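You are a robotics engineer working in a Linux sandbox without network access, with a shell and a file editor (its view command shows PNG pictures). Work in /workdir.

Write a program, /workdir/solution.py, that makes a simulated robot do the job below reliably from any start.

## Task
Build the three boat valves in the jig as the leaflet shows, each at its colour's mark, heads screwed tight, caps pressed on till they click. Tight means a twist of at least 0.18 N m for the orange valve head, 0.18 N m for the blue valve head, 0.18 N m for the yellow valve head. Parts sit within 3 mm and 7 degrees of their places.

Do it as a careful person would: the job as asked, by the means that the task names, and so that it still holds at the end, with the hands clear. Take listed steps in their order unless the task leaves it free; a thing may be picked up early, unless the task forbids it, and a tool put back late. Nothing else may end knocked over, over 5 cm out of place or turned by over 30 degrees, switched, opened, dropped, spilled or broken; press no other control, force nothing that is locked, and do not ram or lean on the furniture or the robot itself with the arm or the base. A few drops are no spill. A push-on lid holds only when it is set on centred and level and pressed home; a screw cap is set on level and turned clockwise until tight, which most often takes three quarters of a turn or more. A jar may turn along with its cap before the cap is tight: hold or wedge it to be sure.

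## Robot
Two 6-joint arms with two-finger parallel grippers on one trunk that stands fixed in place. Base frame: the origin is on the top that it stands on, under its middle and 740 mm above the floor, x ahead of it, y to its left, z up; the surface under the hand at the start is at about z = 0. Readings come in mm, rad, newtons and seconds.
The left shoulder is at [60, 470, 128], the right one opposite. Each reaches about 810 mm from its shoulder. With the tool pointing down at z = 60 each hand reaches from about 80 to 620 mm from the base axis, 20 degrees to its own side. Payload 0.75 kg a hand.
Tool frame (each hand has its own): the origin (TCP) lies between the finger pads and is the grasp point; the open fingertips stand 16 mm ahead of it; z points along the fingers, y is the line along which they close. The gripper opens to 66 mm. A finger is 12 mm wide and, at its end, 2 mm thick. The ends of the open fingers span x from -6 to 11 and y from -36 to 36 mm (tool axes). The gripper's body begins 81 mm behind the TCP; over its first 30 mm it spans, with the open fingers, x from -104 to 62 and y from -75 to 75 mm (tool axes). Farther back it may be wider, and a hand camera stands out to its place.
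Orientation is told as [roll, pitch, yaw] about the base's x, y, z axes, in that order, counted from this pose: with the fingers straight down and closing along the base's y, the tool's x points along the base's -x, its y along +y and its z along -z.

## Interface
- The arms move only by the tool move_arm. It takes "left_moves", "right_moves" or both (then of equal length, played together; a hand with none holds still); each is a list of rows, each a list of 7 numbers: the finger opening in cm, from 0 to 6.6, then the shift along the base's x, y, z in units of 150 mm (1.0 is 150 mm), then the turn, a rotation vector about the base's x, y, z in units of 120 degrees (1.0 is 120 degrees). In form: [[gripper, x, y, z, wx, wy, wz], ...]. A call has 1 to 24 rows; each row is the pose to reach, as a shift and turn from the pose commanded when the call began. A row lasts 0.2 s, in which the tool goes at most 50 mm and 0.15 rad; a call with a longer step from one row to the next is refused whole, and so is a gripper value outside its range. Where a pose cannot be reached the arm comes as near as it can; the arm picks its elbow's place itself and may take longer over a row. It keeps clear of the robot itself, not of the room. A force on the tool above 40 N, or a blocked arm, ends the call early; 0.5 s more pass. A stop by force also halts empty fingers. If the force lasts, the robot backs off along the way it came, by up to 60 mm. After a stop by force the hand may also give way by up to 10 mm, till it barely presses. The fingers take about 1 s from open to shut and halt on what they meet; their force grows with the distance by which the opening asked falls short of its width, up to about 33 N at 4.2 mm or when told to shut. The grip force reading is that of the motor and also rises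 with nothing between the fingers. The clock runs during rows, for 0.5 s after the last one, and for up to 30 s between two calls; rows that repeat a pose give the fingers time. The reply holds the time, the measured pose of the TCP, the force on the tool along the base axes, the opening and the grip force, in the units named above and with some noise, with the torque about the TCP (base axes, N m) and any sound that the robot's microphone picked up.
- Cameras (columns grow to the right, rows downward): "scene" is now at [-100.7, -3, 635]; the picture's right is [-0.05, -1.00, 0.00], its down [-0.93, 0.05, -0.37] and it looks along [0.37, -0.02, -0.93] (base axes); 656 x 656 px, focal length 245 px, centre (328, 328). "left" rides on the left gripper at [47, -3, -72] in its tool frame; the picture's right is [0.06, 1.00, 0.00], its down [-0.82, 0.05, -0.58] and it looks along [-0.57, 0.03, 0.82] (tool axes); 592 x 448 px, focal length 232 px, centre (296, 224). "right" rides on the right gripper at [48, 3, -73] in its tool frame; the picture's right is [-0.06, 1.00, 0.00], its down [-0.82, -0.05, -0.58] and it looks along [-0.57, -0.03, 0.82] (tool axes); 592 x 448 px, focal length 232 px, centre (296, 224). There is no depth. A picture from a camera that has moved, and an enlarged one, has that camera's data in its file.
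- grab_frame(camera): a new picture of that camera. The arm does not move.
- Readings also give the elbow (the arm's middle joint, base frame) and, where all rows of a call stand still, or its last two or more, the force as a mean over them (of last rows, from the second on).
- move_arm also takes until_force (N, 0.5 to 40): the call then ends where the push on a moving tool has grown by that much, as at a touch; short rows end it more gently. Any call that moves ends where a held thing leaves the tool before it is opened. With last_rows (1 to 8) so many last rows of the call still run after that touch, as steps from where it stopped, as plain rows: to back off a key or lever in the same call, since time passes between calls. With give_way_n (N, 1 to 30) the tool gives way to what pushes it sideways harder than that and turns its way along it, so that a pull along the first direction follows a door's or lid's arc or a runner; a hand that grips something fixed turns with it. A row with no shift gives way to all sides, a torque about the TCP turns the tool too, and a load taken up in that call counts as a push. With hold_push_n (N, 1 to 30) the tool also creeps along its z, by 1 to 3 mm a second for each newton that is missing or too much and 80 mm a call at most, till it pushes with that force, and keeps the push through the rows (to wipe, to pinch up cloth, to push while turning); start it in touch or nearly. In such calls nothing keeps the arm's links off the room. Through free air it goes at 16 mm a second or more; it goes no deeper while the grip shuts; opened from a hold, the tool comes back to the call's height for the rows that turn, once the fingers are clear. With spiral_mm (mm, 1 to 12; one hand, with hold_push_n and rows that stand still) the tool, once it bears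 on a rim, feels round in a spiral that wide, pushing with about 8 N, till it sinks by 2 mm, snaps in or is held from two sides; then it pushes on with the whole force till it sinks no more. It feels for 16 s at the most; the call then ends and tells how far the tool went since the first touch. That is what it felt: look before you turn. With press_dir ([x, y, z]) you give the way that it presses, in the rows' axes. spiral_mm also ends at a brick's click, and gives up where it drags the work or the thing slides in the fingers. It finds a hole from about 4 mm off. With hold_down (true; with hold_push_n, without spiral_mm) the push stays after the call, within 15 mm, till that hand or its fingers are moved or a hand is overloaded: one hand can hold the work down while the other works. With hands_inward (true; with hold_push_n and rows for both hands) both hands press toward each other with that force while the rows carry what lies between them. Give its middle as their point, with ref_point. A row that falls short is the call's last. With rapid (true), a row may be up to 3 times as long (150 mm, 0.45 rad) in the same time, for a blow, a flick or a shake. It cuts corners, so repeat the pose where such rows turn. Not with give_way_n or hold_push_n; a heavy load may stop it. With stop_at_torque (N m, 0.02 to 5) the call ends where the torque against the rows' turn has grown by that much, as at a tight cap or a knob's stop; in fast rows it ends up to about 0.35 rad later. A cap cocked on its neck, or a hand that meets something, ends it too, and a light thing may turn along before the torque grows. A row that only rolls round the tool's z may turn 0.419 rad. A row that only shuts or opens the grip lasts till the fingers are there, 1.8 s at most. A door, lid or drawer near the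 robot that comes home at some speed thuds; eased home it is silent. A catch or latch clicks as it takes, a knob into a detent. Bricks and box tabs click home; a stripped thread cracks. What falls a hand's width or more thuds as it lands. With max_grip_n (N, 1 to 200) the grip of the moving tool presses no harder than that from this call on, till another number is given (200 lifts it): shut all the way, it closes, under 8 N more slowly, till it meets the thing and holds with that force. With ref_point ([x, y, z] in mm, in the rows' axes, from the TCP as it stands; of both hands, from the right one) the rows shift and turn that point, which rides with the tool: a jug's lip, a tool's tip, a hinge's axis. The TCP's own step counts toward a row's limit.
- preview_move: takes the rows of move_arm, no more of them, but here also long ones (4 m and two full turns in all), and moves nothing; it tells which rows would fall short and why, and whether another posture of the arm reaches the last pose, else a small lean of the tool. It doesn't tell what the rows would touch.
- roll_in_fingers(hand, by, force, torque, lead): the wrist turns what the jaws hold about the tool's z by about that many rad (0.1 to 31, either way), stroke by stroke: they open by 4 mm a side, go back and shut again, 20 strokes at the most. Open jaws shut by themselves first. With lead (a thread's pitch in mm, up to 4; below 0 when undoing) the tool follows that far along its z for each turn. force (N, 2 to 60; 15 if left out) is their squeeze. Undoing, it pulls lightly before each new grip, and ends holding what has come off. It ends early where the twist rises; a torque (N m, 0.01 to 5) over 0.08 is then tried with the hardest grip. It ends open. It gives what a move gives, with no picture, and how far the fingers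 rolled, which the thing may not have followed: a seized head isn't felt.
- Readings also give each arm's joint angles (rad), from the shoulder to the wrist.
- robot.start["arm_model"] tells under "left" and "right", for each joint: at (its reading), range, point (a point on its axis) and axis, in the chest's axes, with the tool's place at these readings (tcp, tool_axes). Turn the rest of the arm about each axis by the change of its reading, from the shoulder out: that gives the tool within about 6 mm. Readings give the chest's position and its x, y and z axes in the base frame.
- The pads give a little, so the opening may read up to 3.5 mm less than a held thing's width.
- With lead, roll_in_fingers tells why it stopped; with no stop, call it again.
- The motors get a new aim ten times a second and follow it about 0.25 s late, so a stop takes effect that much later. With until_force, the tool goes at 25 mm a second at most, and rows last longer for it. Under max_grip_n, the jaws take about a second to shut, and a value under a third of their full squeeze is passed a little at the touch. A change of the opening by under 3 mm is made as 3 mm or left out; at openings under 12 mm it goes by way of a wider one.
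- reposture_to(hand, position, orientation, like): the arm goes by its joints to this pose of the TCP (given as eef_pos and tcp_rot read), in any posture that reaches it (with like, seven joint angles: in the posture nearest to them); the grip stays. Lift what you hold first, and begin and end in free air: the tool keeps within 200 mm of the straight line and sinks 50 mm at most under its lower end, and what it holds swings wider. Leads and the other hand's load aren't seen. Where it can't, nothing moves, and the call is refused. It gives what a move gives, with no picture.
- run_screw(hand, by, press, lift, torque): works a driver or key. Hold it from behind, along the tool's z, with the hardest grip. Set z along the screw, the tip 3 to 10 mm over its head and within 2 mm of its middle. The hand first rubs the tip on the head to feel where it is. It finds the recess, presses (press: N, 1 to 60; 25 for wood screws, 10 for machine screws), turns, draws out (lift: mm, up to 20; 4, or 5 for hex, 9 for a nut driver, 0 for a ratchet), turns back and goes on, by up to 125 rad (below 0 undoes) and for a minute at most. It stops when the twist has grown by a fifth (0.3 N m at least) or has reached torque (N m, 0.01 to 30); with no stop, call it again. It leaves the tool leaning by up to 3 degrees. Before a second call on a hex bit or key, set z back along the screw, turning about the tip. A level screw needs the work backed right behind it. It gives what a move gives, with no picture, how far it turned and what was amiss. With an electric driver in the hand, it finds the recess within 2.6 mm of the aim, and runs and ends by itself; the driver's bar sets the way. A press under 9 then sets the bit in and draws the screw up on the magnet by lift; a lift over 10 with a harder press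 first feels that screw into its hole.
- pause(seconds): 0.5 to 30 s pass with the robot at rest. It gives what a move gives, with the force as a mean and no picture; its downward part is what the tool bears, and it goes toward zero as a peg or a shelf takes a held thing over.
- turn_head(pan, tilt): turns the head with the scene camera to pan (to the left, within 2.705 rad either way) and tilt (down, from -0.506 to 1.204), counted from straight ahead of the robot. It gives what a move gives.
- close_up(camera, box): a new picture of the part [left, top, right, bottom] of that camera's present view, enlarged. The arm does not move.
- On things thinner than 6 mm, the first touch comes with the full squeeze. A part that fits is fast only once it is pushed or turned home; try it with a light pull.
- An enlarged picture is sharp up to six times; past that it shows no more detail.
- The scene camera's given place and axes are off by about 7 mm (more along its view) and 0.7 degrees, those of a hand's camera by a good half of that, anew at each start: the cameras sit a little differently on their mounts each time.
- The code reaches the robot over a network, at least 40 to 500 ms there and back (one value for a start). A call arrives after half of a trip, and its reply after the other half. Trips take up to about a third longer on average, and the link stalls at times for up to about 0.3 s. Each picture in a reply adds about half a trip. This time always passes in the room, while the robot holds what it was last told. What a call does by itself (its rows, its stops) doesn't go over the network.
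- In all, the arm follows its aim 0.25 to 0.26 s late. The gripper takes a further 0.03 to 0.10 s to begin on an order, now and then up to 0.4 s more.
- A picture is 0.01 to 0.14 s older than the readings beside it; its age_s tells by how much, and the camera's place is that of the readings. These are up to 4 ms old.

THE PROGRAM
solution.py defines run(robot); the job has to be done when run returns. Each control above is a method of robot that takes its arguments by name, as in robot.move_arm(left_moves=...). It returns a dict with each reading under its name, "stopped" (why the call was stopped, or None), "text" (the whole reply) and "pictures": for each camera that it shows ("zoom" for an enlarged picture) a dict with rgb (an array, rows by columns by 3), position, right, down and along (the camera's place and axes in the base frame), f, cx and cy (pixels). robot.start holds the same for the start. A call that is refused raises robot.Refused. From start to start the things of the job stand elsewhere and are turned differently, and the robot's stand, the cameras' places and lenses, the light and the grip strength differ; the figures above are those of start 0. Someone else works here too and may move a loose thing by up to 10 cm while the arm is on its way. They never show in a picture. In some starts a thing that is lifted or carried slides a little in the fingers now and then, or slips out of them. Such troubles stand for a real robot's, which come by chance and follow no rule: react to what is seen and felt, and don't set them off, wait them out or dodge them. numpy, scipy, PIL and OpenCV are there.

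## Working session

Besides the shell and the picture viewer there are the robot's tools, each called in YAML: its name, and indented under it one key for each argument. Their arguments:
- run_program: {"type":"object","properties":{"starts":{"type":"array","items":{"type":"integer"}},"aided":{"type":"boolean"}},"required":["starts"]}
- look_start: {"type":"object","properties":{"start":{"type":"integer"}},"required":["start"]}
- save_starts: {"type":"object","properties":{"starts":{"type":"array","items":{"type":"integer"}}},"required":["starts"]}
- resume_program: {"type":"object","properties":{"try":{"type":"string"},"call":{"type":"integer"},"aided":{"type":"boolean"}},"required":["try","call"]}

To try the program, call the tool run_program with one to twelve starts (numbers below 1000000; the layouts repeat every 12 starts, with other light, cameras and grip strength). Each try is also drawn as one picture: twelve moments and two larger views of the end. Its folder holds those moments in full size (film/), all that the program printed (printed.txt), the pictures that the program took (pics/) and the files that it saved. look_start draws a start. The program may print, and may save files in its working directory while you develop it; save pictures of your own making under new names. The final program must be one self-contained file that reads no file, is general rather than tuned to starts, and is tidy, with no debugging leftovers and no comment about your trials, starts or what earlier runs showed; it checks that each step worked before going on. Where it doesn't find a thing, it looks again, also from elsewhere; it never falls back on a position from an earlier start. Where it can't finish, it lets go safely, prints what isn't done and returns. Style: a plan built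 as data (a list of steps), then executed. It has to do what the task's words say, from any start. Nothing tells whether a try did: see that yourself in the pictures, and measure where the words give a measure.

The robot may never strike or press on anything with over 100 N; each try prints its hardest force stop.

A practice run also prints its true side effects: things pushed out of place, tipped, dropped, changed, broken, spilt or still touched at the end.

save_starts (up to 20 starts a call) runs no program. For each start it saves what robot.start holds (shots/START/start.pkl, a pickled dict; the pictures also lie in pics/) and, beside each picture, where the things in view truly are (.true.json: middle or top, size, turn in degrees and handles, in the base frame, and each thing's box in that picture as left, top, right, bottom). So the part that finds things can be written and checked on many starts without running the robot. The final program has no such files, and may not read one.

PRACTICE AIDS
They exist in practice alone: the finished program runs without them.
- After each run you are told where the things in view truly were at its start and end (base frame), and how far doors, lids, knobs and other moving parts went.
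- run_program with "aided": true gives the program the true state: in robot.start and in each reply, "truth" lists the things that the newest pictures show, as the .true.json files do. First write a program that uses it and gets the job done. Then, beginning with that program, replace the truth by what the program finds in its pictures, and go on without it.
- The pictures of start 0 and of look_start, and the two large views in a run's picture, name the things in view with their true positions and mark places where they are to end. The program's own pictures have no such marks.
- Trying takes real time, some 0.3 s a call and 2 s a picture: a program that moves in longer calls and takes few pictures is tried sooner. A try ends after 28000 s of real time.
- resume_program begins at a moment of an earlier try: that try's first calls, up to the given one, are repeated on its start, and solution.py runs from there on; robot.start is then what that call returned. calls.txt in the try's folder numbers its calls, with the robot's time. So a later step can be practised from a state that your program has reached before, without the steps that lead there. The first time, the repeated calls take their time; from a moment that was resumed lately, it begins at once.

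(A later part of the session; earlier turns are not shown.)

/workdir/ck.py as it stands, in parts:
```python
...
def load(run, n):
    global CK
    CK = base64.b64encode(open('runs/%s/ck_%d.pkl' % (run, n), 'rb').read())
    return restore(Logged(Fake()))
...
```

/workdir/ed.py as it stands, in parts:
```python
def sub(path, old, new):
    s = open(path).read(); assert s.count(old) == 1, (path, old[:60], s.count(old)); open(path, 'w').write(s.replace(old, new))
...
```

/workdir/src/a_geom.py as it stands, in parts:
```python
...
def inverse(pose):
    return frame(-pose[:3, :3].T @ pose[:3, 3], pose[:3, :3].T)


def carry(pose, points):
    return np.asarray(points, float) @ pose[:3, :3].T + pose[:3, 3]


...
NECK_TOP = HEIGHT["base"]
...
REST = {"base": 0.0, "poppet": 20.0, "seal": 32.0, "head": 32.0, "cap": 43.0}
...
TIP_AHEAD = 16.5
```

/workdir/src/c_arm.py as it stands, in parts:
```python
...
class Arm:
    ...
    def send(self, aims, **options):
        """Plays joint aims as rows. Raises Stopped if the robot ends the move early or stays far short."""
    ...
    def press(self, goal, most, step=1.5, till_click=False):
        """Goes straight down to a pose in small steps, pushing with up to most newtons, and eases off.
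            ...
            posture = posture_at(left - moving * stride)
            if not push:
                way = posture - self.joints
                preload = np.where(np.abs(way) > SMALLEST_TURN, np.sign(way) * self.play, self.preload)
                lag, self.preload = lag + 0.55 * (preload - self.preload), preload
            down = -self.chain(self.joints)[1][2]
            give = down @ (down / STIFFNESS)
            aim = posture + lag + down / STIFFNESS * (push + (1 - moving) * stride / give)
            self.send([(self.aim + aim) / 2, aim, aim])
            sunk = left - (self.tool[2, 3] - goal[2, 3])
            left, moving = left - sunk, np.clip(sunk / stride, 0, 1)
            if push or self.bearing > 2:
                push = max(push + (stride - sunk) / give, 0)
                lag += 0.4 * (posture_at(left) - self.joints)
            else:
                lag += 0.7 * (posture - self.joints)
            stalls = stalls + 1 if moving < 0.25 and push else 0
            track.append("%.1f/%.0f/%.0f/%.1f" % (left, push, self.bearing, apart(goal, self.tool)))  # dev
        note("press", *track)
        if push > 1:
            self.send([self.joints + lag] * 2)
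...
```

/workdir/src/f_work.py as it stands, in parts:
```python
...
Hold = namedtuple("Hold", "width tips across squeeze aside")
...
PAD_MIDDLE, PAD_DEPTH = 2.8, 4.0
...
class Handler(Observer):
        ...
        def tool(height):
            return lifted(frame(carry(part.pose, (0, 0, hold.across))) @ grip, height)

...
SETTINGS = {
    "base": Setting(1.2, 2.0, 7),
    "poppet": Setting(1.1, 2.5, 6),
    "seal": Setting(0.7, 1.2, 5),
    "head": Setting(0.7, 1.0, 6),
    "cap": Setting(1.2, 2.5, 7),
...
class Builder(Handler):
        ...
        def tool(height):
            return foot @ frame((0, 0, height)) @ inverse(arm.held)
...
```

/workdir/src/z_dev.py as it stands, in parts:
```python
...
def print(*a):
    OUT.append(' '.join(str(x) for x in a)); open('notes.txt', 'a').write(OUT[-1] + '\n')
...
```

```bash
cd /workdir && cat src/e_look.py src/z_dev.py
```

```text
# ------------------------------------------------------------------ looking

KINDS_OF = {**{colour: ("base", "head", "cap") for colour in COLOURS}, "white": ("poppet",), "black": ("seal",)}


def shade_of(colour):
    """The mask that shows a part of this colour even where it lies on the dark jig."""
    return "rubber" if colour == "black" else colour


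def spin_doubt(part, doubt):
    """Only a base shows how it is turned."""
    return doubt if part.kind == "base" else 1e-3


class Observer:
    """Takes pictures, and keeps the calibration and the room up to date from them."""

    def __init__(self, robot):
        self.robot = robot
        self.arms = [Arm(robot, side) for side in ("left", "right")]
        self.calibration = Calibration(self.arms)
        self.room = Room(self.arms, self.calibration)
        self.balance, self.overview = {}, None

    def shot(self, name, picture, camera_now):
        shot = Shot(picture, camera_now, self.balance.get(name))
        self.balance[name] = shot.balance
        return shot

    def scene_shot(self, box=None):
        reply = self.robot.close_up(camera="scene", box=box) if box else self.robot.grab_frame(camera="scene")
        picture = reply["pictures"]["zoom" if box else "scene"]
        return self.shot("scene", picture, lambda: camera_of(picture) @ nudge(self.calibration.scene_error))

    def table_shot(self, xs, ys):
        """An enlarged picture of a part of the table."""
        pixels, size = self.overview.project([(x, y, 0) for x in xs for y in ys]), self.overview.size
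        half = min(np.ptp(pixels, axis=0).max() / 2, size.min() / 2)
        middle = np.clip((pixels.min(0) + pixels.max(0)) / 2, half, size - half)
        return self.scene_shot([int(value) for value in (*(middle - half), *(middle + half))])

    def hand_shot(self, arm, hide_fingers=True):
        picture = self.robot.grab_frame(camera=arm.side)["pictures"][arm.side]
        joints = arm.solve(camera_of(picture) @ inverse(arm.mount), arm.joints)
        arm.joints = joints = arm.joints if joints is None else joints
        shot = self.shot(arm.side, picture, lambda: arm.eye(joints))
        for loop in finger_outlines(arm.width) if hide_fingers else ():
            shot.block(shot.project(loop, arm.tool))
        return shot

    def learn(self, shot, fit, true_pose, **options):
        """Calibrates on a thing fitted in a shot; true_pose(seen) tells where it must be.
        Returns where the thing is now seen, or None if the fit is not plausible."""
        relative = inverse(shot.camera) @ fit.pose

        def miss():
            seen = shot.camera_now() @ relative
            return change_of(inverse(seen) @ true_pose(seen))
        plausible = self.calibration.learn(miss, fit, **options)
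        shot.camera = shot.camera_now()
        return shot.camera @ relative if plausible else None

    def learn_jig(self, shot, guess):
        """Calibrates on the jig in a shot. Returns whether it was seen."""
        fit = shot.fit(jig_pieces(self.room.pocket_of), guess, [30, 30, 30, 0.1, 0.1, 0.1], (14, 12, 8, 5, 3, 2, 2))
        trace("jig", shot, fit)
        return fit.support > 0.5 and fit.count > 60 and self.learn(shot, fit, lambda _: self.calibration.jig) is not None

    def learn_fingers(self, arm):
        """Calibrates a hand's camera on its own fingers. Returns whether they were seen."""
        shot = self.hand_shot(arm, hide_fingers=False)
        fit = shot.fit(finger_edges(arm.width), arm.tool, [6, 6, 6, 0.006, 0.006, 0.006], (24, 16, 8, 4, 2))
        trace("fingers", shot, fit)
        return fit.support > 0.5 and self.learn(shot, fit, lambda _: arm.tool, noise=(0.1, 0.002)) is not None

    def find_jig(self):
        for tilt in (1.05, 1.2, 0.9):
            self.robot.turn_head(pan=0.0, tilt=tilt)
            self.overview = self.scene_shot()
            shot = self.table_shot((20, 700), (-330, 330))
            marks = marks_in(shot)
            if marks:
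                pose, self.room.pocket_of = marks
                self.calibration.jig_place[:] = (*pose[:2, 3], 0, yaw_of(pose))
                if self.learn_jig(shot, pose):
                    self.overview.camera = self.overview.camera_now()
                    self.room.leaflet, self.room.rail = table_ends(self.overview)
                    return
        raise Trouble("the jig is not to be seen")

    def hide_known(self, shot, colour):
        """Hides what is known to be there, unless something of another colour, this one, lies before it."""
        clear, parts = shot.clear.copy(), [part for part in self.room.parts if part.likely]
        shot.hide(parts)
        shot.clear |= clear & (shot.masks[colour] > 0)
        shot.hide([part for part in parts if shade_of(part.colour) == colour])
        if colour in COLOURS:
            mark = rectangle(MARK_X, self.room.pocket_of[colour], *np.add(MARK_HALF, 1.5), JIG_TOP)
            shot.block(shot.project(mark, self.calibration.jig))

    def take_in(self, shots):
        """Notes the parts that stand on the table, and where else patches of the parts' colours are."""
        self.room.add([Part(kind, colour, pose, score) for shot in shots for colour, kinds in KINDS_OF.items()
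                       for score, kind, pose in shot.standing_parts(kinds, colour, self.room.on_free_table)])
        for shot in shots:
            clear = shot.clear
            for colour in KINDS_OF:
                shot.clear = clear.copy()
                self.hide_known(shot, shade_of(colour))
                for place, size in shot.patches(shade_of(colour), 12):
                    in_the_open = self.room.on_free_table(place[:2]) and shot.table_share(place[:2], 45) > 0.35
                    if size < 110 and (in_the_open or self.room.off_jig(place) < 25):
                        self.room.patches.append((colour, place))

    def survey(self, afresh=True):
        """Lists the loose parts that the scene camera sees."""
        if afresh:
            self.room.loose, self.room.patches = [], []
        self.take_in([self.table_shot((-100, 650), ys) for ys in ((170, 640), (-240, 240), (-640, -170))])
        note("survey", [(str(p), np.round(p.pose[:2, 3]).tolist(), round(p.score, 2)) for p in self.room.loose])
        note("patches", [(c, np.round(p[:2]).tolist()) for c, p in self.room.patches])

    def find_lying(self, shots, kind, colour, near):
        """The part of a kind that two shots show near a place, however it lies, or None."""
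        shade, found = shade_of(colour), []
        pieces, doubt = part_pieces(kind, shade), [8, 8, 8, 0.25, 0.25, 0.3 if kind == "base" else 1e-3]
        for shot in shots:
            self.hide_known(shot, shade)
        for place, size in shots[0].patches(shade, 15):
            if np.linalg.norm(place[:2] - near[:2]) > 110:
                continue
            floors = (0, JIG_TOP, JIG_TOP + 20) if self.room.off_jig(place) < 10 else (0,)
            for pose in shots[0].lying_guesses(kind, shade, place, size, floors):
                fits = [Fit(pose, 0, 0, 0)]
                for shot, reaches in zip(shots * 2, ((10, 6, 3), (14, 8, 5, 3), (4, 2), (3, 2))):
                    fits.append(shot.fit(pieces, fits[-1].pose, doubt, reaches, known=0.3 * fits[-1].weight))
                pose = fits[-1].pose
                scores = [shot.match(kind, shade, pose, 2)[0] for shot in shots] + [fit.support for fit in fits[-2:]]
                found.append(Part(kind, colour, pose, np.mean(scores)))
        best = max(found, key=lambda part: part.score, default=None)
        note("lying", [(np.round(p.pose[:3, 3]).tolist(), round(tilt_of(p.pose) / DEG), round(p.score, 2)) for p in found])
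        if best is not None:  # dev
            trace("lying " + str(best), shots[1], Fit(best.pose, best.score, 0, 0), pieces)
        if best is None or not best.likely:
            return None
        if best.standing:
            best.pose = on_table(best.pose)
        return best

    def measure_lying(self, shot, part):
        """Measures a part that does not stand on the table in a hand's shot. Returns whether it is there."""
        pieces = part_pieces(part.kind, shade_of(part.colour))
        fit = shot.fit(pieces, part.pose, [2, 2, 2, 0.04, 0.04, spin_doubt(part, 0.05)], (8, 5, 3, 2))
        trace("lying " + str(part), shot, fit, pieces)
        if fit.support > 0.45:
            part.pose = fit.pose
        return fit.support > 0.45

    def measure_standing(self, shot, part):
        """Measures a part on the table in a hand's shot. Returns whether it is there."""
        score, pose = shot.match(part.kind, part.colour, part.pose, int(18 * shot.scale_at(part.pose[:3, 3])))
        fit = shot.fit(part.pieces, pose, [4, 4, 3, 0.03, 0.03, spin_doubt(part, 0.3)], (8, 5, 3, 2))
        trace("%.2f %s" % (score, part), shot, fit, part.pieces)
        if score < 0.5 or fit.support < 0.5:
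            return False
        seen = self.learn(shot, fit, on_table, rows=slice(2, 5), noise=(1.0, 0.01))
        if seen is None:
            return False
        fit = shot.fit(part.pieces, on_table(seen), [4, 4, 0.2, 0.003, 0.003, spin_doubt(part, 0.3)], (3, 2))
        part.pose = on_table(fit.pose)
        return True

    @staticmethod
    def measure_held(shot, arm):
        """Measures how a part sits in the fingers, and hides it in the shot.
        Returns how far it is from where it was taken to be."""
        part, before = arm.part, arm.held
        fit = shot.fit(part.pieces, arm.tool @ arm.held, [2, 2, 0.7, 0.008, 0.008, spin_doubt(part, 0.06)], (10, 6, 4, 2, 2))
        trace("held " + str(part), shot, fit, part.pieces)
        note("held change", gap(arm.held, inverse(arm.tool) @ fit.pose), arm.width)
        if fit.support < 0.45:
            return np.inf
        arm.held, part.pose = inverse(arm.tool) @ fit.pose, fit.pose
        shot.hide([part])
        return np.linalg.norm(gap(before, arm.held)[:3])

    def measure_valve(self, shot, colour):
        """Where a valve's foot is as this shot has it: that of its base, or else its pocket's floor."""
        built, clear = self.room.built[colour], shot.clear.copy()
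        shot.hide(self.room.parts)
        fit = shot.fit(jig_pieces(self.room.pocket_of), self.calibration.jig, [4, 4, 2, 0.005, 0.005, 0.01], (10, 8, 5, 3, 2))
        trace("jig", shot, fit)
        shot.clear = clear
        if fit.support < 0.5 or fit.count < 40:
            raise Trouble("the jig is not to be seen")
        foot = fit.pose @ inverse(self.calibration.jig) @ self.room.pocket(colour)
        note("jig off", gap(self.room.pocket(colour), foot))
        if not built:
            return foot
        pieces = valve_pieces(built)
        fit = shot.fit(pieces, foot, [1.5, 1.5, 0.1, 0.002, 0.002, 0.04], (6, 4, 3, 2))
        trace(colour + " base", shot, fit, pieces)
        note("base off", gap(foot, fit.pose))
        if fit.support < 0.45:
            raise Trouble(f"the {colour} valve does not look as it should")
        return fit.pose

    def measure_top(self, shot, colour, foot):
        """How the newest part sits on its valve, as a pose over the foot, or None if it is not there."""
        part = self.room.built[colour][-1]
        neck, fits = shot.outline(SHAPES["base"][-1], foot), []
        starts = [(height, 0, 0) for height in np.arange(SEAT[part.kind], ENTRY[part.kind] + 1, 4)]
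        if part.kind == "seal":
            starts += [(REST["seal"] - 17 * tilt, tilt, way) for tilt in (0.14, 0.3) for way in np.arange(6) * 60 * DEG]
        for height, tilt, way in starts:
            pose = guess = foot @ frame((0, 0, height), turn((tilt * np.sin(way), -tilt * np.cos(way), 0)))
            sway = 0.15 if part.kind == "seal" else 0.03
            for reaches in ((5, 3), (3, 2)):
                edges = shot.edges(part.pieces, pose)
                x, y, z = carry(inverse(foot) @ pose, edges.points).T
                seen = (z > NECK_TOP - 1) | (np.hypot(x, y) < 8)
                seen |= depth_inside(neck, shot.project(edges.points, pose)) < -2.5
                fit = shot.fit(Edges(*(rows[seen] for rows in edges)), guess, [0.5, 0.5, 4, sway, sway, 1e-3], reaches, pose)
                pose = fit.pose
            fits.append(fit)
        fit = max(fits, key=lambda fit: fit.support * min(fit.count, 90))
        trace("top " + str(part), shot, fit, part.pieces)
        note("top", (inverse(foot) @ fit.pose)[:3, 3], stack(foot[:3, 3]))
        return inverse(foot) @ fit.pose if fit.support > 0.45 else None


# ---- development wrapper
import pickle, time, traceback
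from PIL import Image
np.set_printoptions(precision=2, suppress=True, linewidth=190)
LOG = []; DEV = {'n': 0, 'k': 0}
class Logged:
    def __init__(s, robot):
        s.r = robot; s.start = robot.start; s.Refused = robot.Refused; s.truth = robot.start.get('truth'); s.last = robot.start; DEV['robot'] = s
    def __getattr__(s, name):
        def call(**kw):
            r = getattr(s.r, name)(**kw); DEV['n'] += 1
            if r.get('truth'): s.truth = r['truth']
            if 'time' in r: s.last = r
            for p in r.get('pictures', {}).values(): DEV['pic'] = p
            LOG.append(dict(n=DEV['n'], call=name, args=kw, reply={k: v for k, v in r.items() if k != 'pictures'}))
            if r.get('stopped'): note('STOPPED', r['stopped'])
            if 'time' in r:
                rest = r['text'].split('head pan, tilt:')[-1].split('\n')[1:]
                if rest: note('TEXT', rest)
            return r
        return call
def dump():
    if 'CK' not in globals(): pickle.dump(DEV['robot'].start, open('start.pkl', 'wb'))
    pickle.dump(LOG, open('log.pkl', 'wb')); pickle.dump(SHOTS, open('shots.pkl', 'wb'))
OUT = []
def print(*a):
    OUT.append(' '.join(str(x) for x in a)); open('notes.txt', 'a').write(OUT[-1] + '\n')
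def note(*a):
    a = [x * [1, 1, 1, 1 / DEG, 1 / DEG, 1 / DEG] if isinstance(x, np.ndarray) and x.shape == (6,) else x for x in a]
    print('[%d]' % DEV['n'], *a)
def trace(tag, shot, fit, pieces=None):
    DEV['k'] += 1
    extra = ''
    T = DEV['robot'].truth
    if T and pieces is not None:
        T = T['things'] if isinstance(T, dict) else T
        w = tag.split(); c = [t for t in T if t['name'].split()[0] == w[-2:][0] and t['name'].split()[-1] == w[-1]]
        if c:
            m = carry(fit.pose, (0, 0, HEIGHT[w[-1]] / 2)); t = min(c, key=lambda t: np.linalg.norm(t['centre'] - m))
            extra = 'TRUE %s yaw %s tilt %s err %s' % (t['centre'], t['yaw'], t.get('tilt'), m - t['centre'])
    note('#%d' % DEV['k'], tag, 'sup %.2f n %d' % (fit.support, fit.count), fit.pose[:3, 3], 'yaw %.1f tilt %.1f' % (yaw_of(fit.pose) / DEG, tilt_of(fit.pose) / DEG), extra)
    im = np.clip(shot.rgb * (0.6 + 0.4 * shot.clear[..., None]), 0, 255).astype(np.uint8)
    try:
        e = finger_edges(66) if tag == 'fingers' else shot.edges(pieces or jig_pieces(DEV['B'].room.pocket_of), fit.pose)
        for p in shot.project(e.points, fit.pose):
            if abs(p).max() < 3000: cv2.circle(im, (int(p[0] * 16 - 8), int(p[1] * 16 - 8)), 12, (255, 0, 255), -1, cv2.LINE_AA, 4)
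    except Exception as x: print('trace', x)
    Image.fromarray(im).save('t%03d.jpg' % DEV['k'], quality=88)
def show_state(B):
    for a in B.arms: print(a.side, 'offsets', a.offsets / DEG, 'mount', a.mount_error * [1, 1, 1, 57.3, 57.3, 57.3], 'play', a.play * 1000)
    print('scene', B.calibration.scene_error * [1, 1, 1, 57.3, 57.3, 57.3], 'jig', B.calibration.jig_place * [1, 1, 1, 57.3])
    print('leaflet', None if B.room.leaflet is None else (B.room.leaflet[:2, 3], round(yaw_of(B.room.leaflet) / DEG, 1)), 'rail', B.room.rail)
    print('loose', [(str(p), np.round(p.pose[:2, 3]).tolist()) for p in B.room.loose])

def checkpoint(B):
    d = dict(arms=[{k: v for k, v in a.__dict__.items() if k not in ('robot', 'part', 'reply')} for a in B.arms],
             parts=[a.part and a.part.__dict__ for a in B.arms], state=B.calibration.state, root=B.calibration.root,
             loose=[p.__dict__ for p in B.room.loose], built={c: [p.__dict__ for p in v] for c, v in B.room.built.items()},
             room={k: getattr(B.room, k) for k in ('pocket_of', 'leaflet', 'rail', 'misses', 'patches')}, lost=B.lost and B.lost.__dict__, balance=B.balance, n=DEV['n'], k=DEV['k'],
             last={k: v for k, v in DEV['robot'].last.items() if k != 'pictures'},
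             over=dict(camera=B.overview.camera, focal=B.overview.focal, centre=B.overview.centre, size=B.overview.size))
    pickle.dump(d, open('ck_%d.pkl' % DEV['n'], 'wb'))
def restore(robot):
    import base64
    d = pickle.loads(base64.b64decode(CK)); B = Builder.__new__(Builder); B.robot = robot; B.arms = []
    def part(p):
        o = Part.__new__(Part); o.score = 1; o.seated = p['kind'] != 'seal' or p['pose'][2, 3] < 35; o.__dict__.update(p); return o
    for a, p in zip(d['arms'], d['parts']):
        A = Arm.__new__(Arm); A.__dict__.update(a); A.clicked = False; A.clockwise = -np.sign(A.axes[5, 2]); A.robot = robot; A.part = p and part(p); A.reply = d['last']; B.arms.append(A)
    B.calibration = Calibration(B.arms); B.calibration.state[:] = d['state']; B.calibration.root = d['root']
    B.room = Room(B.arms, B.calibration); B.room.__dict__.update(d['room']); B.room.loose = [part(p) for p in d['loose']]
    B.room.built = {c: [part(p) for p in v] for c, v in d['built'].items()}; B.balance = d['balance']; B.lost = d.get('lost') and part(d['lost'])
    B.overview = Shot.__new__(Shot); B.overview.__dict__.update(d['over']); DEV.update(n=d['n'], k=d['k'], B=B); robot.last = d['last']
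    return B
def tr(kind, near):
    c = [t for t in DEV['robot'].truth if t['name'].endswith(kind)]
    if not c: return None
    t = min(c, key=lambda t: np.linalg.norm(np.array(t['centre'][:2]) - near[:2])); return t['centre'], t['tilt'], t['yaw'], t['foot_top_z']
def force(arm):
    return arm.reading('mean force') if arm.side + '_mean force' in arm.reply else arm.reading('contact_force')
def stack(near):
    if not DEV['robot'].truth: return ''
    return [(t['name'].split()[-1], t['centre'], t['yaw'], t['tilt']) for t in DEV['robot'].truth if np.hypot(*(np.array(t['centre'][:2]) - near[:2])) < 30]
def history(first, side, near, kinds):
    for e in LOG:
        r = e['reply']
        if e['n'] > first and r.get('truth') and side + '_eef_pos' in r:
            print(e['n'], r[side + '_eef_pos'], r[side + '_grip_width'], r[side + '_grip_force'], r[side + '_contact_force'], r.get('heard') or '',
                  [(t['name'].split()[-1], t['centre'], t['tilt']) for t in r['truth'] if t['name'].split()[-1] in kinds and np.hypot(*(np.array(t['centre'][:2]) - near[:2])) < 30])
SHOTS = []
_hand_shot = Observer.hand_shot
def hand_shot_logged(self, arm, *a, **k):
    shot = _hand_shot(self, arm, *a, **k); p = DEV['pic']
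    SHOTS.append(dict(n=DEV['n'], k=DEV['k'], png=cv2.imencode('.png', np.asarray(p['rgb'], np.uint8))[1], pic={k: p[k] for k in ('f', 'cx', 'cy')}, camera=shot.camera.copy(),
                      balance=shot.balance, tool=arm.tool, width=arm.width, side=arm.side, truth=DEV['robot'].truth, jig=self.calibration.jig, pocket_of=dict(self.room.pocket_of),
                      part=arm.part and dict(arm.part.__dict__), held=arm.held.copy(), loose=[dict(p.__dict__) for p in self.room.loose],
                      built={c: [dict(p.__dict__) for p in v] for c, v in self.room.built.items()}))
    return shot
Observer.hand_shot = hand_shot_logged
```

```bash
cd /workdir && sed -n 1,300p src/f_work.py
```

```text
# ------------------------------------------------------------------ fetching parts

# How a part is held: its width there, the fingertips' height on it, the pads' height when the fingers
# lie across it, the squeeze, and how far beside its axis the fingers meet.
# A seal is taken by its wall, so that it stays round.
Hold = namedtuple("Hold", "width tips across squeeze aside")
HOLDS = {
    "base": Hold(34.8, 21.5, 30.0, 25, 0.0),
    "poppet": Hold(12.0, 18.0, 16.0, 15, 0.0),
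    "seal": Hold(5.0, 4.0, 4.0, 15, 21.0),
    "head": Hold(48.6, 3.5, 8.0, 25, 0.0),
    "cap": Hold(35.0, 4.0, 8.0, 12, 0.0),
}
PAD_MIDDLE, PAD_DEPTH = 2.8, 4.0
HOVER = 60.0
TURNS = np.arange(-11, 13) * 15 * DEG
SLANTS = np.arange(-40, 41, 8) * DEG


def tips_at(height, yaw, forward=PAD_MIDDLE):
    """The tool's pose with the fingertips this high over the origin."""
    return upright(0, 0, height, yaw) @ POINT_DOWN @ frame((-forward, 0, -TIP_AHEAD))


def leaning(yaw, lean):
    return frame(axes=turn((0, 0, yaw)) @ turn((0, -lean, 0)))


def grips_on(part, slants):
    """Tool poses that hold a part, with the fingers at these slants, as (cost, pose) pairs.
    The fingers close across the part's axis and about level; the nearer they are to that axis, the better."""
    hold, tilt = HOLDS[part.kind], tilt_of(part.pose)
    seat = frame(part.pose[:3, 3]) @ leaning(heading(part.pose[:3, 2]), -tilt)
    points, floor = hand_points(hold.width), max(part.points[:, 2].min(), 0)
    for yaw in TURNS[np.abs(np.sin(tilt) * np.sin(TURNS)) < 0.4]:
        for lean in np.arctan2(np.sin(tilt) * np.cos(yaw), np.cos(tilt)) + np.asarray(slants):
            height = np.interp(abs(lean), (0, np.pi / 2), (hold.tips + PAD_DEPTH, hold.across))
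            tool = seat @ lifted(leaning(yaw, lean), height) @ tips_at(-PAD_DEPTH, 0) @ frame((0, -hold.aside, 0))
            sunk = floor + 2.5 - carry(tool, points)[:, 2].min()
            if sunk < 4:
                yield 30 * abs(lean) + 10 * abs(tool[2, 1]), lifted(tool, max(sunk, 0))


def ways_to_stand(arm, spot):
    """Tool poses that stand the held part on a spot, as (cost, pose) pairs.
    A part that is held too far askew for that is left to fall upright."""
    lean, level = np.arctan2(arm.held[0, 2], -arm.held[2, 2]), inverse(arm.held)
    for rest in {lean - np.clip(lean, -slant, slant) for slant in SLANTS[-3:]}:
        tool = frame(axes=turn(-rest * level[:3, 1])) @ level
        tool = lifted(tool, -carry(tool @ arm.held, part_points(arm.part.kind))[:, 2].min())
        for yaw in TURNS:
            yield 30 * abs(rest), spot @ upright(0, 0, 0, yaw) @ tool


def opening_for(kind):
    return min(HOLDS[kind].width + 18, OPEN)


def holds_on(arm):
    return arm.part is not None and abs(arm.width - HOLDS[arm.part.kind].width) < 3.5


def awkwardness(posture):
    return abs(posture[5]) + 10 * max(0.9 - posture[2], 0)


def by_cost(options):
    """The items of (cost, item) pairs, the cheapest first."""
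    return [item for _, item in sorted(options, key=lambda option: option[0])]


class Handler(Observer):
    """Moves the arms about the room, and picks parts up and puts them down."""

    lost = None

    def travel(self, arm, posture, **options):
        """Swings an arm to a posture, as low as there is room for."""
        points = hand_points(arm.opening)
        if arm.part:
            points = np.vstack([hand_points(arm.width), carry(arm.held, part_points(arm.part.kind))])

        def raised(joints, height):
            tool = lifted(arm.forward(joints + arm.offsets), height)
            for pull in (0, 0.06, 0.12, 0.2, 0.3):
                found = arm.posture_for(frame((*(pull * (arm.shoulder - tool[:2, 3])), 0)) @ tool)
                if found is not None:
                    return np.r_[found[:5], joints[5] + wrap(found[5] - joints[5])]
            return joints

        def room_on(path):
            samples = np.vstack([np.linspace(a, b, int(np.abs(b - a).max() / 0.06) + 2)[1:]
                                 for a, b in zip([arm.joints] + path, path)])
            clouds = (carry(arm.forward(joints + arm.offsets), points) for joints in samples)
            return min(min(self.room.clearance(cloud), cloud[:, 2].min() - 28) for cloud in clouds)
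        if posture is None:
            raise Trouble(f"the {arm.side} hand cannot reach there")
        best = None
        for height in (0, 30, 60, 110, 170):
            path = [raised(arm.joints, height), raised(posture, height), posture] if height else [posture]
            room = room_on(path)
            if best is None or room > best[0] + 2:
                best = room, path
            if room > 14:
                break
        note("travel", arm.side, "%.0f" % best[0], len(best[1]))
        arm.follow(best[1], pace=30 if arm.part else 40, **options)

    def park(self, arm):
        posture = arm.posture_for(upright(*(arm.shoulder + (270, 0)), 230) @ POINT_DOWN)
        if np.abs(posture - arm.joints).max() > 0.1:
            self.travel(arm, posture)

    def make_way_for(self, arm):
        for other in self.arms:
            if other is not arm:
                self.park(other)

    def calibrate(self, arm):
        """Finds how the arm and its camera truly stand, from its own fingers and views of the jig."""
        if not self.learn_fingers(arm):
            raise Trouble(f"the {arm.side} camera does not show its fingers")
        sign, learnt = np.sign(arm.shoulder[1]), 0
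        for x, y, z, yaw, lean in ((-30, 90, 190, -0.6, 0), (-20, 110, 100, 0.1, 0), (40, 170, 100, -2.0, 0),
                                   (0, 260, 130, -1.5, 0.5), (70, 140, 130, -2.9, 0.0), (-50, 150, 90, -0.9, 0)):
            view = self.calibration.jig @ upright(x, sign * y, z, sign * yaw) @ nudge([0, 0, 0, 0, -lean, 0]) @ POINT_DOWN
            for pull in np.arange(0, 0.5, 0.04):
                goal = frame((*(pull * (arm.shoulder - view[:2, 3])), 0)) @ view
                posture = arm.posture_for(goal)
                if posture is not None and self.room.clearance(carry(goal, hand_points(OPEN))) > 25:
                    self.travel(arm, posture, rests=3)
                    shot = self.hand_shot(arm)
                    learnt += self.learn_jig(shot, jig_near(shot, self.calibration.jig, self.room.pocket_of))
                    break
        self.park(arm)
        if learnt < 3:
            raise Trouble(f"the {arm.side} hand could not be calibrated")

    def roomy(self, arm, options, opening, without=(), hover=HOVER):
        """Of some (cost, tool pose) pairs, the poses that the arm reaches clear of the room, the best first."""
        points, found = hand_points(opening), []
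        for cost, tool in options:
            posture = arm.posture_for(lifted(tool, hover))
            room = 0 if posture is None else self.room.clearance(carry(tool, points), without)
            if room > 1.5:
                found.append((cost + max(12 - room, 0) + awkwardness(posture), tool))
        return by_cost(found)

    def choose(self, arm, *terms, **more):
        """The best of the roomy tool poses that is clear of the robot itself, or None."""
        tools = self.roomy(arm, *terms, **more)
        if tools:
            self.make_way_for(arm)
        return next(filter(arm.allows, tools[:8] + tools[8::3]), None)

    def pick(self, arm, part, grip):
        """Picks a part up with the tool at about this pose."""
        hold, standing = HOLDS[part.kind], part.standing
        grip = frame(-carry(part.pose, (0, 0, hold.across))) @ grip

        def tool(height):
            return lifted(frame(carry(part.pose, (0, 0, hold.across))) @ grip, height)

        def look():
            if not (self.measure_standing if standing else self.measure_lying)(self.hand_shot(arm), part):
                self.room.misses.append(part.pose)
                raise Trouble(f"the {part} is not where it was")
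        arm.opening = opening_for(part.kind)
        self.travel(arm, arm.posture_for(tool(HOVER)), rests=2)
        look()
        depth = part.points[:, 2].max() - carry(tool(0), (PAD_MIDDLE, 0, TIP_AHEAD))[2]
        arm.slide(tool(max(depth + 8, 16)), rests=2)
        look()
        if arm.land(tool(0), 1.8) > 2.5:
            raise Trouble(f"the fingers do not get round the {part}")
        arm.grip(0.0, hold.squeeze)
        note("gripped", arm.width, arm.reading("grip_force"))
        arm.held = inverse(arm.tool) @ part.pose
        arm.held[1, 3] -= carry(arm.held, (0, 0, hold.across))[1] - hold.aside
        arm.part = part
        if not holds_on(arm) or self.measure_held(self.hand_shot(arm), arm) > 6:
            arm.part = None
            raise Trouble(f"the fingers missed the {part}")
        note("tips", carry(inverse(arm.held), (PAD_MIDDLE, 0, TIP_AHEAD)))
        self.room.loose.remove(part)
        part.score = 1.0
        arm.rise(48)

    def hover(self, arm, tool, height):
        """Brings the hand to some height over a pose."""
        self.travel(arm, arm.posture_for(lifted(tool, height + 12)))
        arm.slide(lifted(tool, height), rests=2)

    @staticmethod
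    def let_go(arm, pose, margin):
        """Leaves the held part at a pose."""
        part, arm.part = arm.part, None
        part.pose = pose
        arm.grip(min(HOLDS[part.kind].width + margin, OPEN))
        arm.rise(35)

    def free_spots(self, arm, taker):
        """Places on the table where the held part could be left for the taker, the best first."""
        options, tried = [], []
        for place in np.mgrid[45:520:15.0, -405:406:15.0].reshape(2, -1).T:
            spot = upright(*place)
            room = self.room.clearance(np.array([[*place, 1.0]])) - RADIUS[arm.part.kind]
            near, far = sorted((arm.distance_to(spot), taker.distance_to(spot)))
            if room > 12 and arm.distance_to(spot) < 600 and far < 700:
                cramped = 2 * max(40 - room, 0) + max(160 - np.linalg.norm(place), 0) + max(240 - near, 0)
                options.append((2 * cramped + max(far - 450, 0) + 100 * (far > 560) + apart(spot, arm.tool) / 10, spot))
        for spot in by_cost(options):
            if all(apart(spot, other) > 28 for other in tried):
                tried.append(spot)
                yield spot

    def put_down(self, arm, taker):
        """Stands the held part on the table where the taker can pick it up."""
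        part, opening = arm.part, opening_for(arm.part.kind)
        shot = self.table_shot((-100, 650), (-420, 420))
        shot.hide([Part(part.kind, part.colour, arm.tool @ arm.held, 1)])
        self.take_in([shot])
        for spot in self.free_spots(arm, taker):
            grips = grips_on(Part(part.kind, part.colour, spot, 1), [0] if taker is arm else SLANTS)
            tool = self.choose(arm, ways_to_stand(arm, spot), opening, hover=47)
            if tool is not None and self.roomy(taker, grips, opening):
                break
        else:
            raise Trouble(f"there is no room to set the {part} down")
        note("spot", spot[:2, 3], tilt_of(tool @ arm.held) / DEG)
        self.hover(arm, tool, 35)
        arm.slide(lifted(tool, 9), pace=6)
        arm.press(lifted(tool, -4), 5, 2.0)
        self.let_go(arm, on_table(arm.tool @ arm.held), 14)
        self.room.loose.append(part)

    def fitters(self, colour):
        """The arms that can work on a valve, the nearer first."""
        pocket = self.room.pocket(colour)
        arms = sorted(self.arms, key=lambda arm: arm.distance_to(pocket))
        return arms[:1] + [arm for arm in arms[1:] if arm.distance_to(pocket) < 545]

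    def examine(self, kind, colour, place):
        """Looks closely at a place from two sides, for a part that may lie there anyhow."""
        spot = upright(*place[:2], 25)
        views = [(30 * abs(slant), spot @ leaning(yaw, slant) @ tips_at(85, 0, 40))
                 for yaw in TURNS[::2] for slant in SLANTS[1::2]]
        for arm in sorted(self.arms, key=lambda arm: abs(arm.distance_to(spot) - 350)):
            view = self.choose(arm, views, OPEN, hover=25)
            if view is not None:
                arm.opening, shots = OPEN, []
                self.travel(arm, arm.posture_for(view))
                for aside in (-30, 30):
                    arm.slide(view @ frame((0, aside, 0)), rests=3)
                    shots.append(self.hand_shot(arm))
                part = self.find_lying(shots, kind, colour, place)
                if part is not None:
                    self.room.loose = [other for other in self.room.loose if other.likely or apart(other.pose, part.pose) > 40]
                    self.room.loose.append(part)
                return

    def look_around(self):
        """Looks over the table from many sides, with the arms in ever other places. Yields after each look."""
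        for bearing in (0.0, 0.7, -0.7, 1.4, -1.4):
            for arm in self.arms:
                angle = -np.sign(arm.shoulder[1]) * bearing
                posture = arm.posture_for(upright(*arm.shoulder, 210, angle) @ frame((300, 0, 0)) @ POINT_DOWN)
                if posture is not None:
                    self.make_way_for(arm)
                    self.travel(arm, posture, rests=3)
                    self.take_in([self.hand_shot(arm)])
                    self.survey(afresh=False)
                    yield

    def search(self, kind, colour):
        """Looks for a part where it was lost, at patches of its colour, on the jig and all round.
        Yields after each look."""
        examined = []

        def look_at(places):
            for place in places:
                if all(np.linalg.norm(place[:2] - other[:2]) > 45 for other in examined):
                    examined.append(place)
                    self.examine(kind, colour, place)
                    yield

        def patches():
            return [place for shade, place in self.room.patches if shade == colour]
        if self.lost:
            place = self.lost.pose[:3, 3]
            yield from look_at(sorted(patches(), key=lambda other: np.linalg.norm(other - place))[:2] + [place])
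        yield from look_at(patches())
        for _ in self.look_around():
            yield
            yield from look_at(patches())
        yield from look_at(self.room.pocket(valve)[:3, 3] for valve in COLOURS)

    def candidates(self, kind, valve):
```

```bash
cd /workdir && sed -n 300,600p src/f_work.py
```

```text
    def candidates(self, kind, valve):
        """The loose parts that may serve for a valve. Searches while there is no likely one,
        or a lost one is not accounted for. Those that lie amiss come before all others."""
        colour = {"poppet": "white", "seal": "black"}.get(kind, valve)
        lacking = sum(all(part.kind != kind for part in built) for built in self.room.built.values())
        needed = lacking if self.lost and colour != valve else 1

        def known():
            return [part for part in self.room.loose if (part.kind, part.colour) == (kind, colour)]

        def likely():
            return [part for part in known() if part.likely]
        if len(likely()) < needed:
            for _ in self.search(kind, colour):
                if len(likely()) >= needed:
                    break
        if not known():
            raise Missing(f"no {kind} for the {valve} valve is to be seen")
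        amiss = [part for part in likely() if not part.standing]
        self.lost = amiss[0] if amiss else None
        return amiss or likely() or [max(known(), key=lambda part: part.score)]

    def fetch(self, kind, valve):
        """Picks up a part for a valve, and returns the arm. A part that cannot be taken straight from above
        by an arm that reaches the valve is first stood on the table where it can."""
        fitters = self.fitters(valve)
        others = [arm for arm in self.arms if arm not in fitters]
        for _ in range(5):
            parts = sorted(self.candidates(kind, valve), key=lambda part: fitters[0].distance_to(part.pose))
            ways = [(part, arm, [0]) for part in parts for arm in fitters if part.standing]
            direct = len(ways)
            ways += [(part, arm, SLANTS) for arms in (fitters, others) for part in parts for arm in arms]
            for index, (part, arm, slants) in enumerate(ways):
                grip = self.choose(arm, grips_on(part, slants), opening_for(kind), [part])
                if grip is not None:
                    break
            else:
                raise Trouble(f"the {parts[0]} cannot be reached")
            note("fetch", part, arm.side, index < direct, "slant %.0f" % (180 - tilt_of(grip) / DEG))
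            self.pick(arm, part, grip)
            if index < direct:
                return arm
            self.put_down(arm, arm if arm in fitters else fitters[0])
        raise Trouble(f"the {kind} for the {valve} valve cannot be brought within reach")


# ------------------------------------------------------------------ building

# How exactly a part has to be lined up, the steps in which it goes down, and the push that sets it on.
Setting = namedtuple("Setting", "within step push")
SETTINGS = {
    "base": Setting(1.2, 2.0, 7),
    "poppet": Setting(1.1, 2.5, 6),
    "seal": Setting(0.7, 1.2, 5),
    "head": Setting(0.7, 1.0, 6),
    "cap": Setting(1.2, 2.5, 7),
}
HOME_PUSH = 32.0
SCREW_PUSH = 5.0
TWIST = 0.3
WRIST_RANGE = 2.6


class Builder(Handler):
    """The steps of the leaflet."""

    def set_on(self, arm, colour, fussy):
        """Sets the held part on its valve, or a base into its pocket. When fussy, it will not
        do so with a part that has slid in the fingers."""
        part, kind = arm.part, arm.part.kind
        entry = lifted(self.room.pocket(colour), ENTRY[kind])
        options = [(0, entry @ upright(0, 0, 0, yaw) @ inverse(arm.held)) for yaw in ([0, np.pi] if kind == "base" else TURNS)]
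        over = self.choose(arm, options, opening_for(kind), self.room.built[colour], hover=28)
        if over is None:
            raise Trouble(f"there is no room to set the {part} on")
        self.hover(arm, over, 16)
        shot = self.hand_shot(arm)
        if self.measure_held(shot, arm) > (1.2 if fussy else 5):
            raise Trouble(f"the {part} has slid in the fingers")
        foot = self.measure_valve(shot, colour)
        spin = yaw_of(inverse(foot) @ part.pose)
        foot = foot @ upright(0, 0, 0, spin - wrap(spin, np.pi) if kind == "base" else spin)

        def tool(height):
            return foot @ frame((0, 0, height)) @ inverse(arm.held)
        arm.land(tool(ENTRY[kind] + 2), SETTINGS[kind].within)
        arm.clicked = False
        left = arm.press(tool(REST[kind] - 1), SETTINGS[kind].push, SETTINGS[kind].step)
        note("set", part, left)
        if left > 3.5:
            raise Trouble(f"the {part} does not go into place")
        self.let_go(arm, lifted(self.room.pocket(colour), REST[kind]), 8)
        self.room.built[colour].append(part)
        part.seated = kind == "cap" and arm.clicked

    def hover_empty(self, arm, colour, tool, opening):
        """Brings the empty hand to 20 mm over a pose that is given from a valve's foot."""
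        self.make_way_for(arm)
        arm.opening = opening
        goal = frame(self.room.pocket(colour)[:3, 3]) @ tool
        posture = arm.posture_for(lifted(goal, 32))
        if posture is None or apart(arm.tool, goal) > 40:
            self.travel(arm, posture)
        else:
            arm.follow([posture])
        arm.slide(lifted(goal, 20), rests=2)

    def inspect(self, arm, colour):
        """Looks at a valve from where the hand is, and from other sides before its newest part is given up.
        Returns the valve's foot and that part's pose over it, both in the base frame's axes."""
        built, foot = self.room.built[colour], None
        for attempt in range(3):
            if attempt:
                top = ENTRY[built[-1].kind] + HEIGHT[built[-1].kind]
                self.hover_empty(arm, colour, tips_at(top, self.across(arm, colour) + 2 * attempt - 3), 50)
            shot = self.hand_shot(arm)
            try:
                foot = self.measure_valve(shot, colour)
            except Trouble:
                continue
            top = self.measure_top(shot, colour, foot) if len(built) > 1 else np.eye(4)
            if top is not None:
                level = foot @ upright(0, 0, 0, -yaw_of(foot))
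                top = inverse(level) @ foot @ top
                built[-1].pose = frame(self.room.pocket(colour)[:3, 3]) @ top
                return level, top
        if foot is None and len(built) > 1:
            raise Trouble(f"the {colour} valve is not in its pocket")
        self.lost = built.pop()
        raise Trouble(f"the {self.lost} is not where it was set")

    def across(self, arm, colour):
        """The turn at which the fingers stand in line with the arm's reach, over a valve."""
        return arm.toward(self.room.pocket(colour)[:3, 3]) - arm.clockwise * np.pi / 2

    def check_seat(self, arm, colour):
        part = self.room.built[colour][-1]
        if self.inspect(arm, colour)[1][2, 3] > SEAT[part.kind] + 6:
            raise Trouble(f"the {part} has not dropped into place")
        part.seated = True

    def seat_seal(self, arm, colour):
        """Presses the seal down the neck with both fingertips, along its slant if it hangs askew."""
        seal, yaw = self.room.built[colour][-1], self.across(arm, colour)
        for _ in range(8):
            self.hover_empty(arm, colour, tips_at(REST["seal"] + HEIGHT["seal"], yaw), 39.0)
            foot, ring = self.inspect(arm, colour)
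            seal.seated = ring[2, 3] < SEAT["seal"] + 2.2 and tilt_of(ring) < 12 * DEG
            if seal.seated:
                return
            *aside, top = carry(ring, (0, 0, HEIGHT["seal"]))
            twist = wrap(np.arctan2(-aside[0], aside[1]) - yaw, np.pi)
            note("seal", np.array(aside), top, twist / DEG)
            if np.hypot(*aside) > 1.4 and abs(twist) > 30 * DEG:
                yaw = arm.toward(foot[:3, 3]) + wrap(yaw + twist - arm.toward(foot[:3, 3]), np.pi)
                continue
            foot = foot @ frame((*np.multiply(aside, 0.45), 0))
            arm.land(foot @ tips_at(top + 21 * tilt_of(ring) + 2, yaw), 0.8)
            left = arm.press(foot @ tips_at(SEAT["seal"] + HEIGHT["seal"] - 1, yaw), HOME_PUSH)
            note("pushed", seal, left, arm.clicked)
            arm.rise(35)
        raise Trouble(f"the {colour} valve's seal does not go down")

    def press_cap(self, arm, colour):
        """Presses on the cap with both fingertips till it clicks."""
        cap, yaw = self.room.built[colour][-1], self.across(arm, colour)
        self.hover_empty(arm, colour, tips_at(REST["cap"] + HEIGHT["cap"], yaw), 14.0)
        foot, lid = self.inspect(arm, colour)
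        if cap.seated:
            return
        foot = foot @ frame((*lid[:2, 3], 0))
        arm.slide(foot @ tips_at(lid[2, 3] + HEIGHT["cap"] + 7, yaw), pace=4)
        arm.clicked = False
        left = arm.press(foot @ tips_at(SEAT["cap"] + HEIGHT["cap"] - 4, yaw), HOME_PUSH, 2.0, till_click=True)
        note("pushed", cap, left, arm.clicked)
        arm.rise(25)
        cap.seated = arm.clicked
        if not cap.seated:
            raise Trouble(f"the {cap} does not click")

    def screw_head(self, arm, colour):
        """Turns the head clockwise, stroke by stroke, till it is tight. The hand bears down meanwhile,
        which keeps the base in its pocket."""
        head, tips, idle = self.room.built[colour][-1], HOLDS["head"].tips, []
        self.hover_empty(arm, colour, tips_at(REST["head"] + tips + 10, self.across(arm, colour), 0), opening_for("head"))
        for _ in range(8):
            arm.roll(-WRIST_RANGE - arm.clockwise * arm.joints[5])
            foot, top = self.inspect(arm, colour)
            arm.land(foot @ tips_at(max(top[2, 3], SEAT["head"]) + tips + 1, yaw_of(arm.tool), 0), 1.2)
            arm.grip(0.0, 15)
            start = arm.joints[5]  # dev
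            try:
                arm.roll(2 * WRIST_RANGE - 0.4, 0.13, SCREW_PUSH, stop_at_torque=0.12)
                idle.append(arm.reading("torque")[2])
                tight = False
            except Stopped:
                tight = apart(arm.tool, foot) < 3 and self.tighten(arm, np.median(idle) if idle else 0.07)
            note("stroke", abs(arm.joints[5] - start), arm.tool[:3, 3] - foot[:3, 3], arm.reading("torque"), force(arm))
            arm.grip(opening_for("head"))
            arm.rise(25)
            if tight:
                head.seated = self.inspect(arm, colour)[1][2, 3] < SEAT["head"] + 2.5
                if head.seated:
                    return
        raise Trouble(f"the {head} does not screw down tight")

    @staticmethod
    def tighten(arm, idle):
        """Winds the wrist up against the head with the hardest grip. Returns whether the twist was reached."""
        arm.grip(0.0)
        width, twist = arm.width, 0.0
        for _ in range(24):
            arm.roll(0.04 if twist < 0.1 else 0.02, push=SCREW_PUSH)
            note("tighten %.3f %.2f %.2f %.1f" % (arm.aim[5] - arm.joints[5], arm.reading("torque")[2], idle, arm.width), arm.tool[:3, 3], force(arm))
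            twist = arm.reading("torque")[2] - idle
            if twist > TWIST or arm.width < width - 0.8 or arm.clockwise * arm.joints[5] > WRIST_RANGE + 0.3:
                break
        arm.roll(-abs(arm.aim[5] - arm.joints[5]))
        return twist > TWIST

    def prepare(self):
        for arm in self.arms:
            self.park(arm)
        self.find_jig()
        self.survey()
        for arm in self.arms:
            self.calibrate(arm)
        self.survey()

    def note_losses(self, colour):
        """Notes where a part has left the fingers. One that fell right on its valve may sit there well enough."""
        for arm in self.arms:
            if arm.part and not holds_on(arm):
                part, arm.part = arm.part, None
                part.pose = arm.tool @ arm.held
                if apart(part.pose, self.room.pocket(colour)) < 8:
                    self.room.built[colour].append(part)
                else:
                    self.lost = part

    def clear_hands(self):
        """Frees the hands and takes them out of the way."""
        for arm in self.arms:
            if holds_on(arm):
                arm.rise(20)
                self.put_down(arm, arm)
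            elif arm.tool[2, 3] < 150:
                arm.part = None
                arm.grip(min(arm.width + 8, OPEN))
                arm.rise(40)
            arm.part = None
            self.park(arm)

    def carry_out(self, step):
        """Does one step of the plan, trying again after trouble. Returns whether it is done."""
        built = self.room.built[step.colour]
        for attempt in range(10):
            checkpoint(self)
            try:
                if attempt:
                    self.clear_hands()
                    self.survey()
                arm = self.fitters(step.colour)[0]
                if step.kind not in [part.kind for part in built]:
                    arm = self.fetch(step.kind, step.colour)
                    self.set_on(arm, step.colour, fussy=attempt < 5)
                step.finish(self, arm, step.colour)
                return True
            except Trouble as trouble:
                print(f"{step.colour} {step.kind}: {trouble}")
                self.note_losses(step.colour)
                if isinstance(trouble, Missing):
                    break
        return False


Step = namedtuple("Step", "kind colour finish")
PLAN = [Step(kind, colour, finish)
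        for kind, finish in (("base", Builder.check_seat), ("poppet", Builder.check_seat), ("seal", Builder.seat_seal),
                             ("head", Builder.screw_head), ("cap", Builder.press_cap))
        for colour in COLOURS]
```

```bash
cd /workdir && cp -r src old/src_028 && cat ed.py && python3 - <<'EOF'
from ed import *
F='src/f_work.py'; C='src/c_arm.py'
sub(F,'"base": Hold(34.8, 21.5, 30.0, 25, 0.0),','"base": Hold(34.8, 22.0, 33.0, 25, 0.0),')
sub(F,'''        arm.clicked = False
        left = arm.press(tool(REST[kind] - 1), SETTINGS[kind].push, SETTINGS[kind].step)
''','''        arm.clicked, lowest = False, REST[kind] - 1
        if kind == "seal":      # the inner fingertip has to stay above the neck
            lowest = max(lowest, NECK_TOP + 1.2 - carry(inverse(arm.held), (PAD_MIDDLE, 0, TIP_AHEAD))[2])
        left = arm.press(tool(lowest), SETTINGS[kind].push, SETTINGS[kind].step)
''')
sub(C,'''            self.send([(self.aim + aim) / 2, aim, aim])
''','''            try:
                self.send([(self.aim + aim) / 2, aim, aim])
            except Stopped:
                return self.tool[2, 3] - goal[2, 3]
''')
EOF
python3 - <<'EOF'
import json,glob
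for s in (0,5):
    t=json.load(open(glob.glob('/workdir/shots/%d/pics/*scene*.true.json'%s)[0]))
    t=t['things'] if isinstance(t,dict) else t
    print([x['name'] for x in t])
EOF
grep -n "Stopped" src/*.py
```

```text
def sub(path, old, new):
    s = open(path).read(); assert s.count(old) == 1, (path, old[:60], s.count(old)); open(path, 'w').write(s.replace(old, new))
def between(path, a, b, new):
    s = open(path).read(); assert s.count(a) == 1, (path, a, s.count(a)); i = s.index(a); j = s.index(b, i) if b else len(s); open(path, 'w').write(s[:i] + new + s[j:])
['orange valve base', 'white poppet', 'black seal', 'blue valve base', 'white poppet', 'black seal', 'yellow valve base', 'white poppet', 'black seal', 'orange valve head', 'orange dust cap', 'blue valve head', 'blue dust cap', 'yellow valve head', 'yellow dust cap', 'leaflet']
['orange valve base', 'white poppet', 'black seal', 'blue valve base', 'white poppet', 'black seal', 'yellow valve base', 'white poppet', 'black seal', 'orange valve head', 'orange dust cap', 'blue valve head', 'blue dust cap', 'yellow valve head', 'yellow dust cap', 'leaflet']
src/a_geom.py:21:class Stopped(Trouble):
src/c_arm.py:138:        """Plays joint aims as rows. Raises Stopped if the robot ends the move early or stays far short."""
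src/c_arm.py:150:                raise Stopped(f"the {self.side} hand was stopped: {self.reply['stopped'] or 'out of reach'}")
src/c_arm.py:219:            except Stopped:
src/f_work.py:497:            except Stopped:
```

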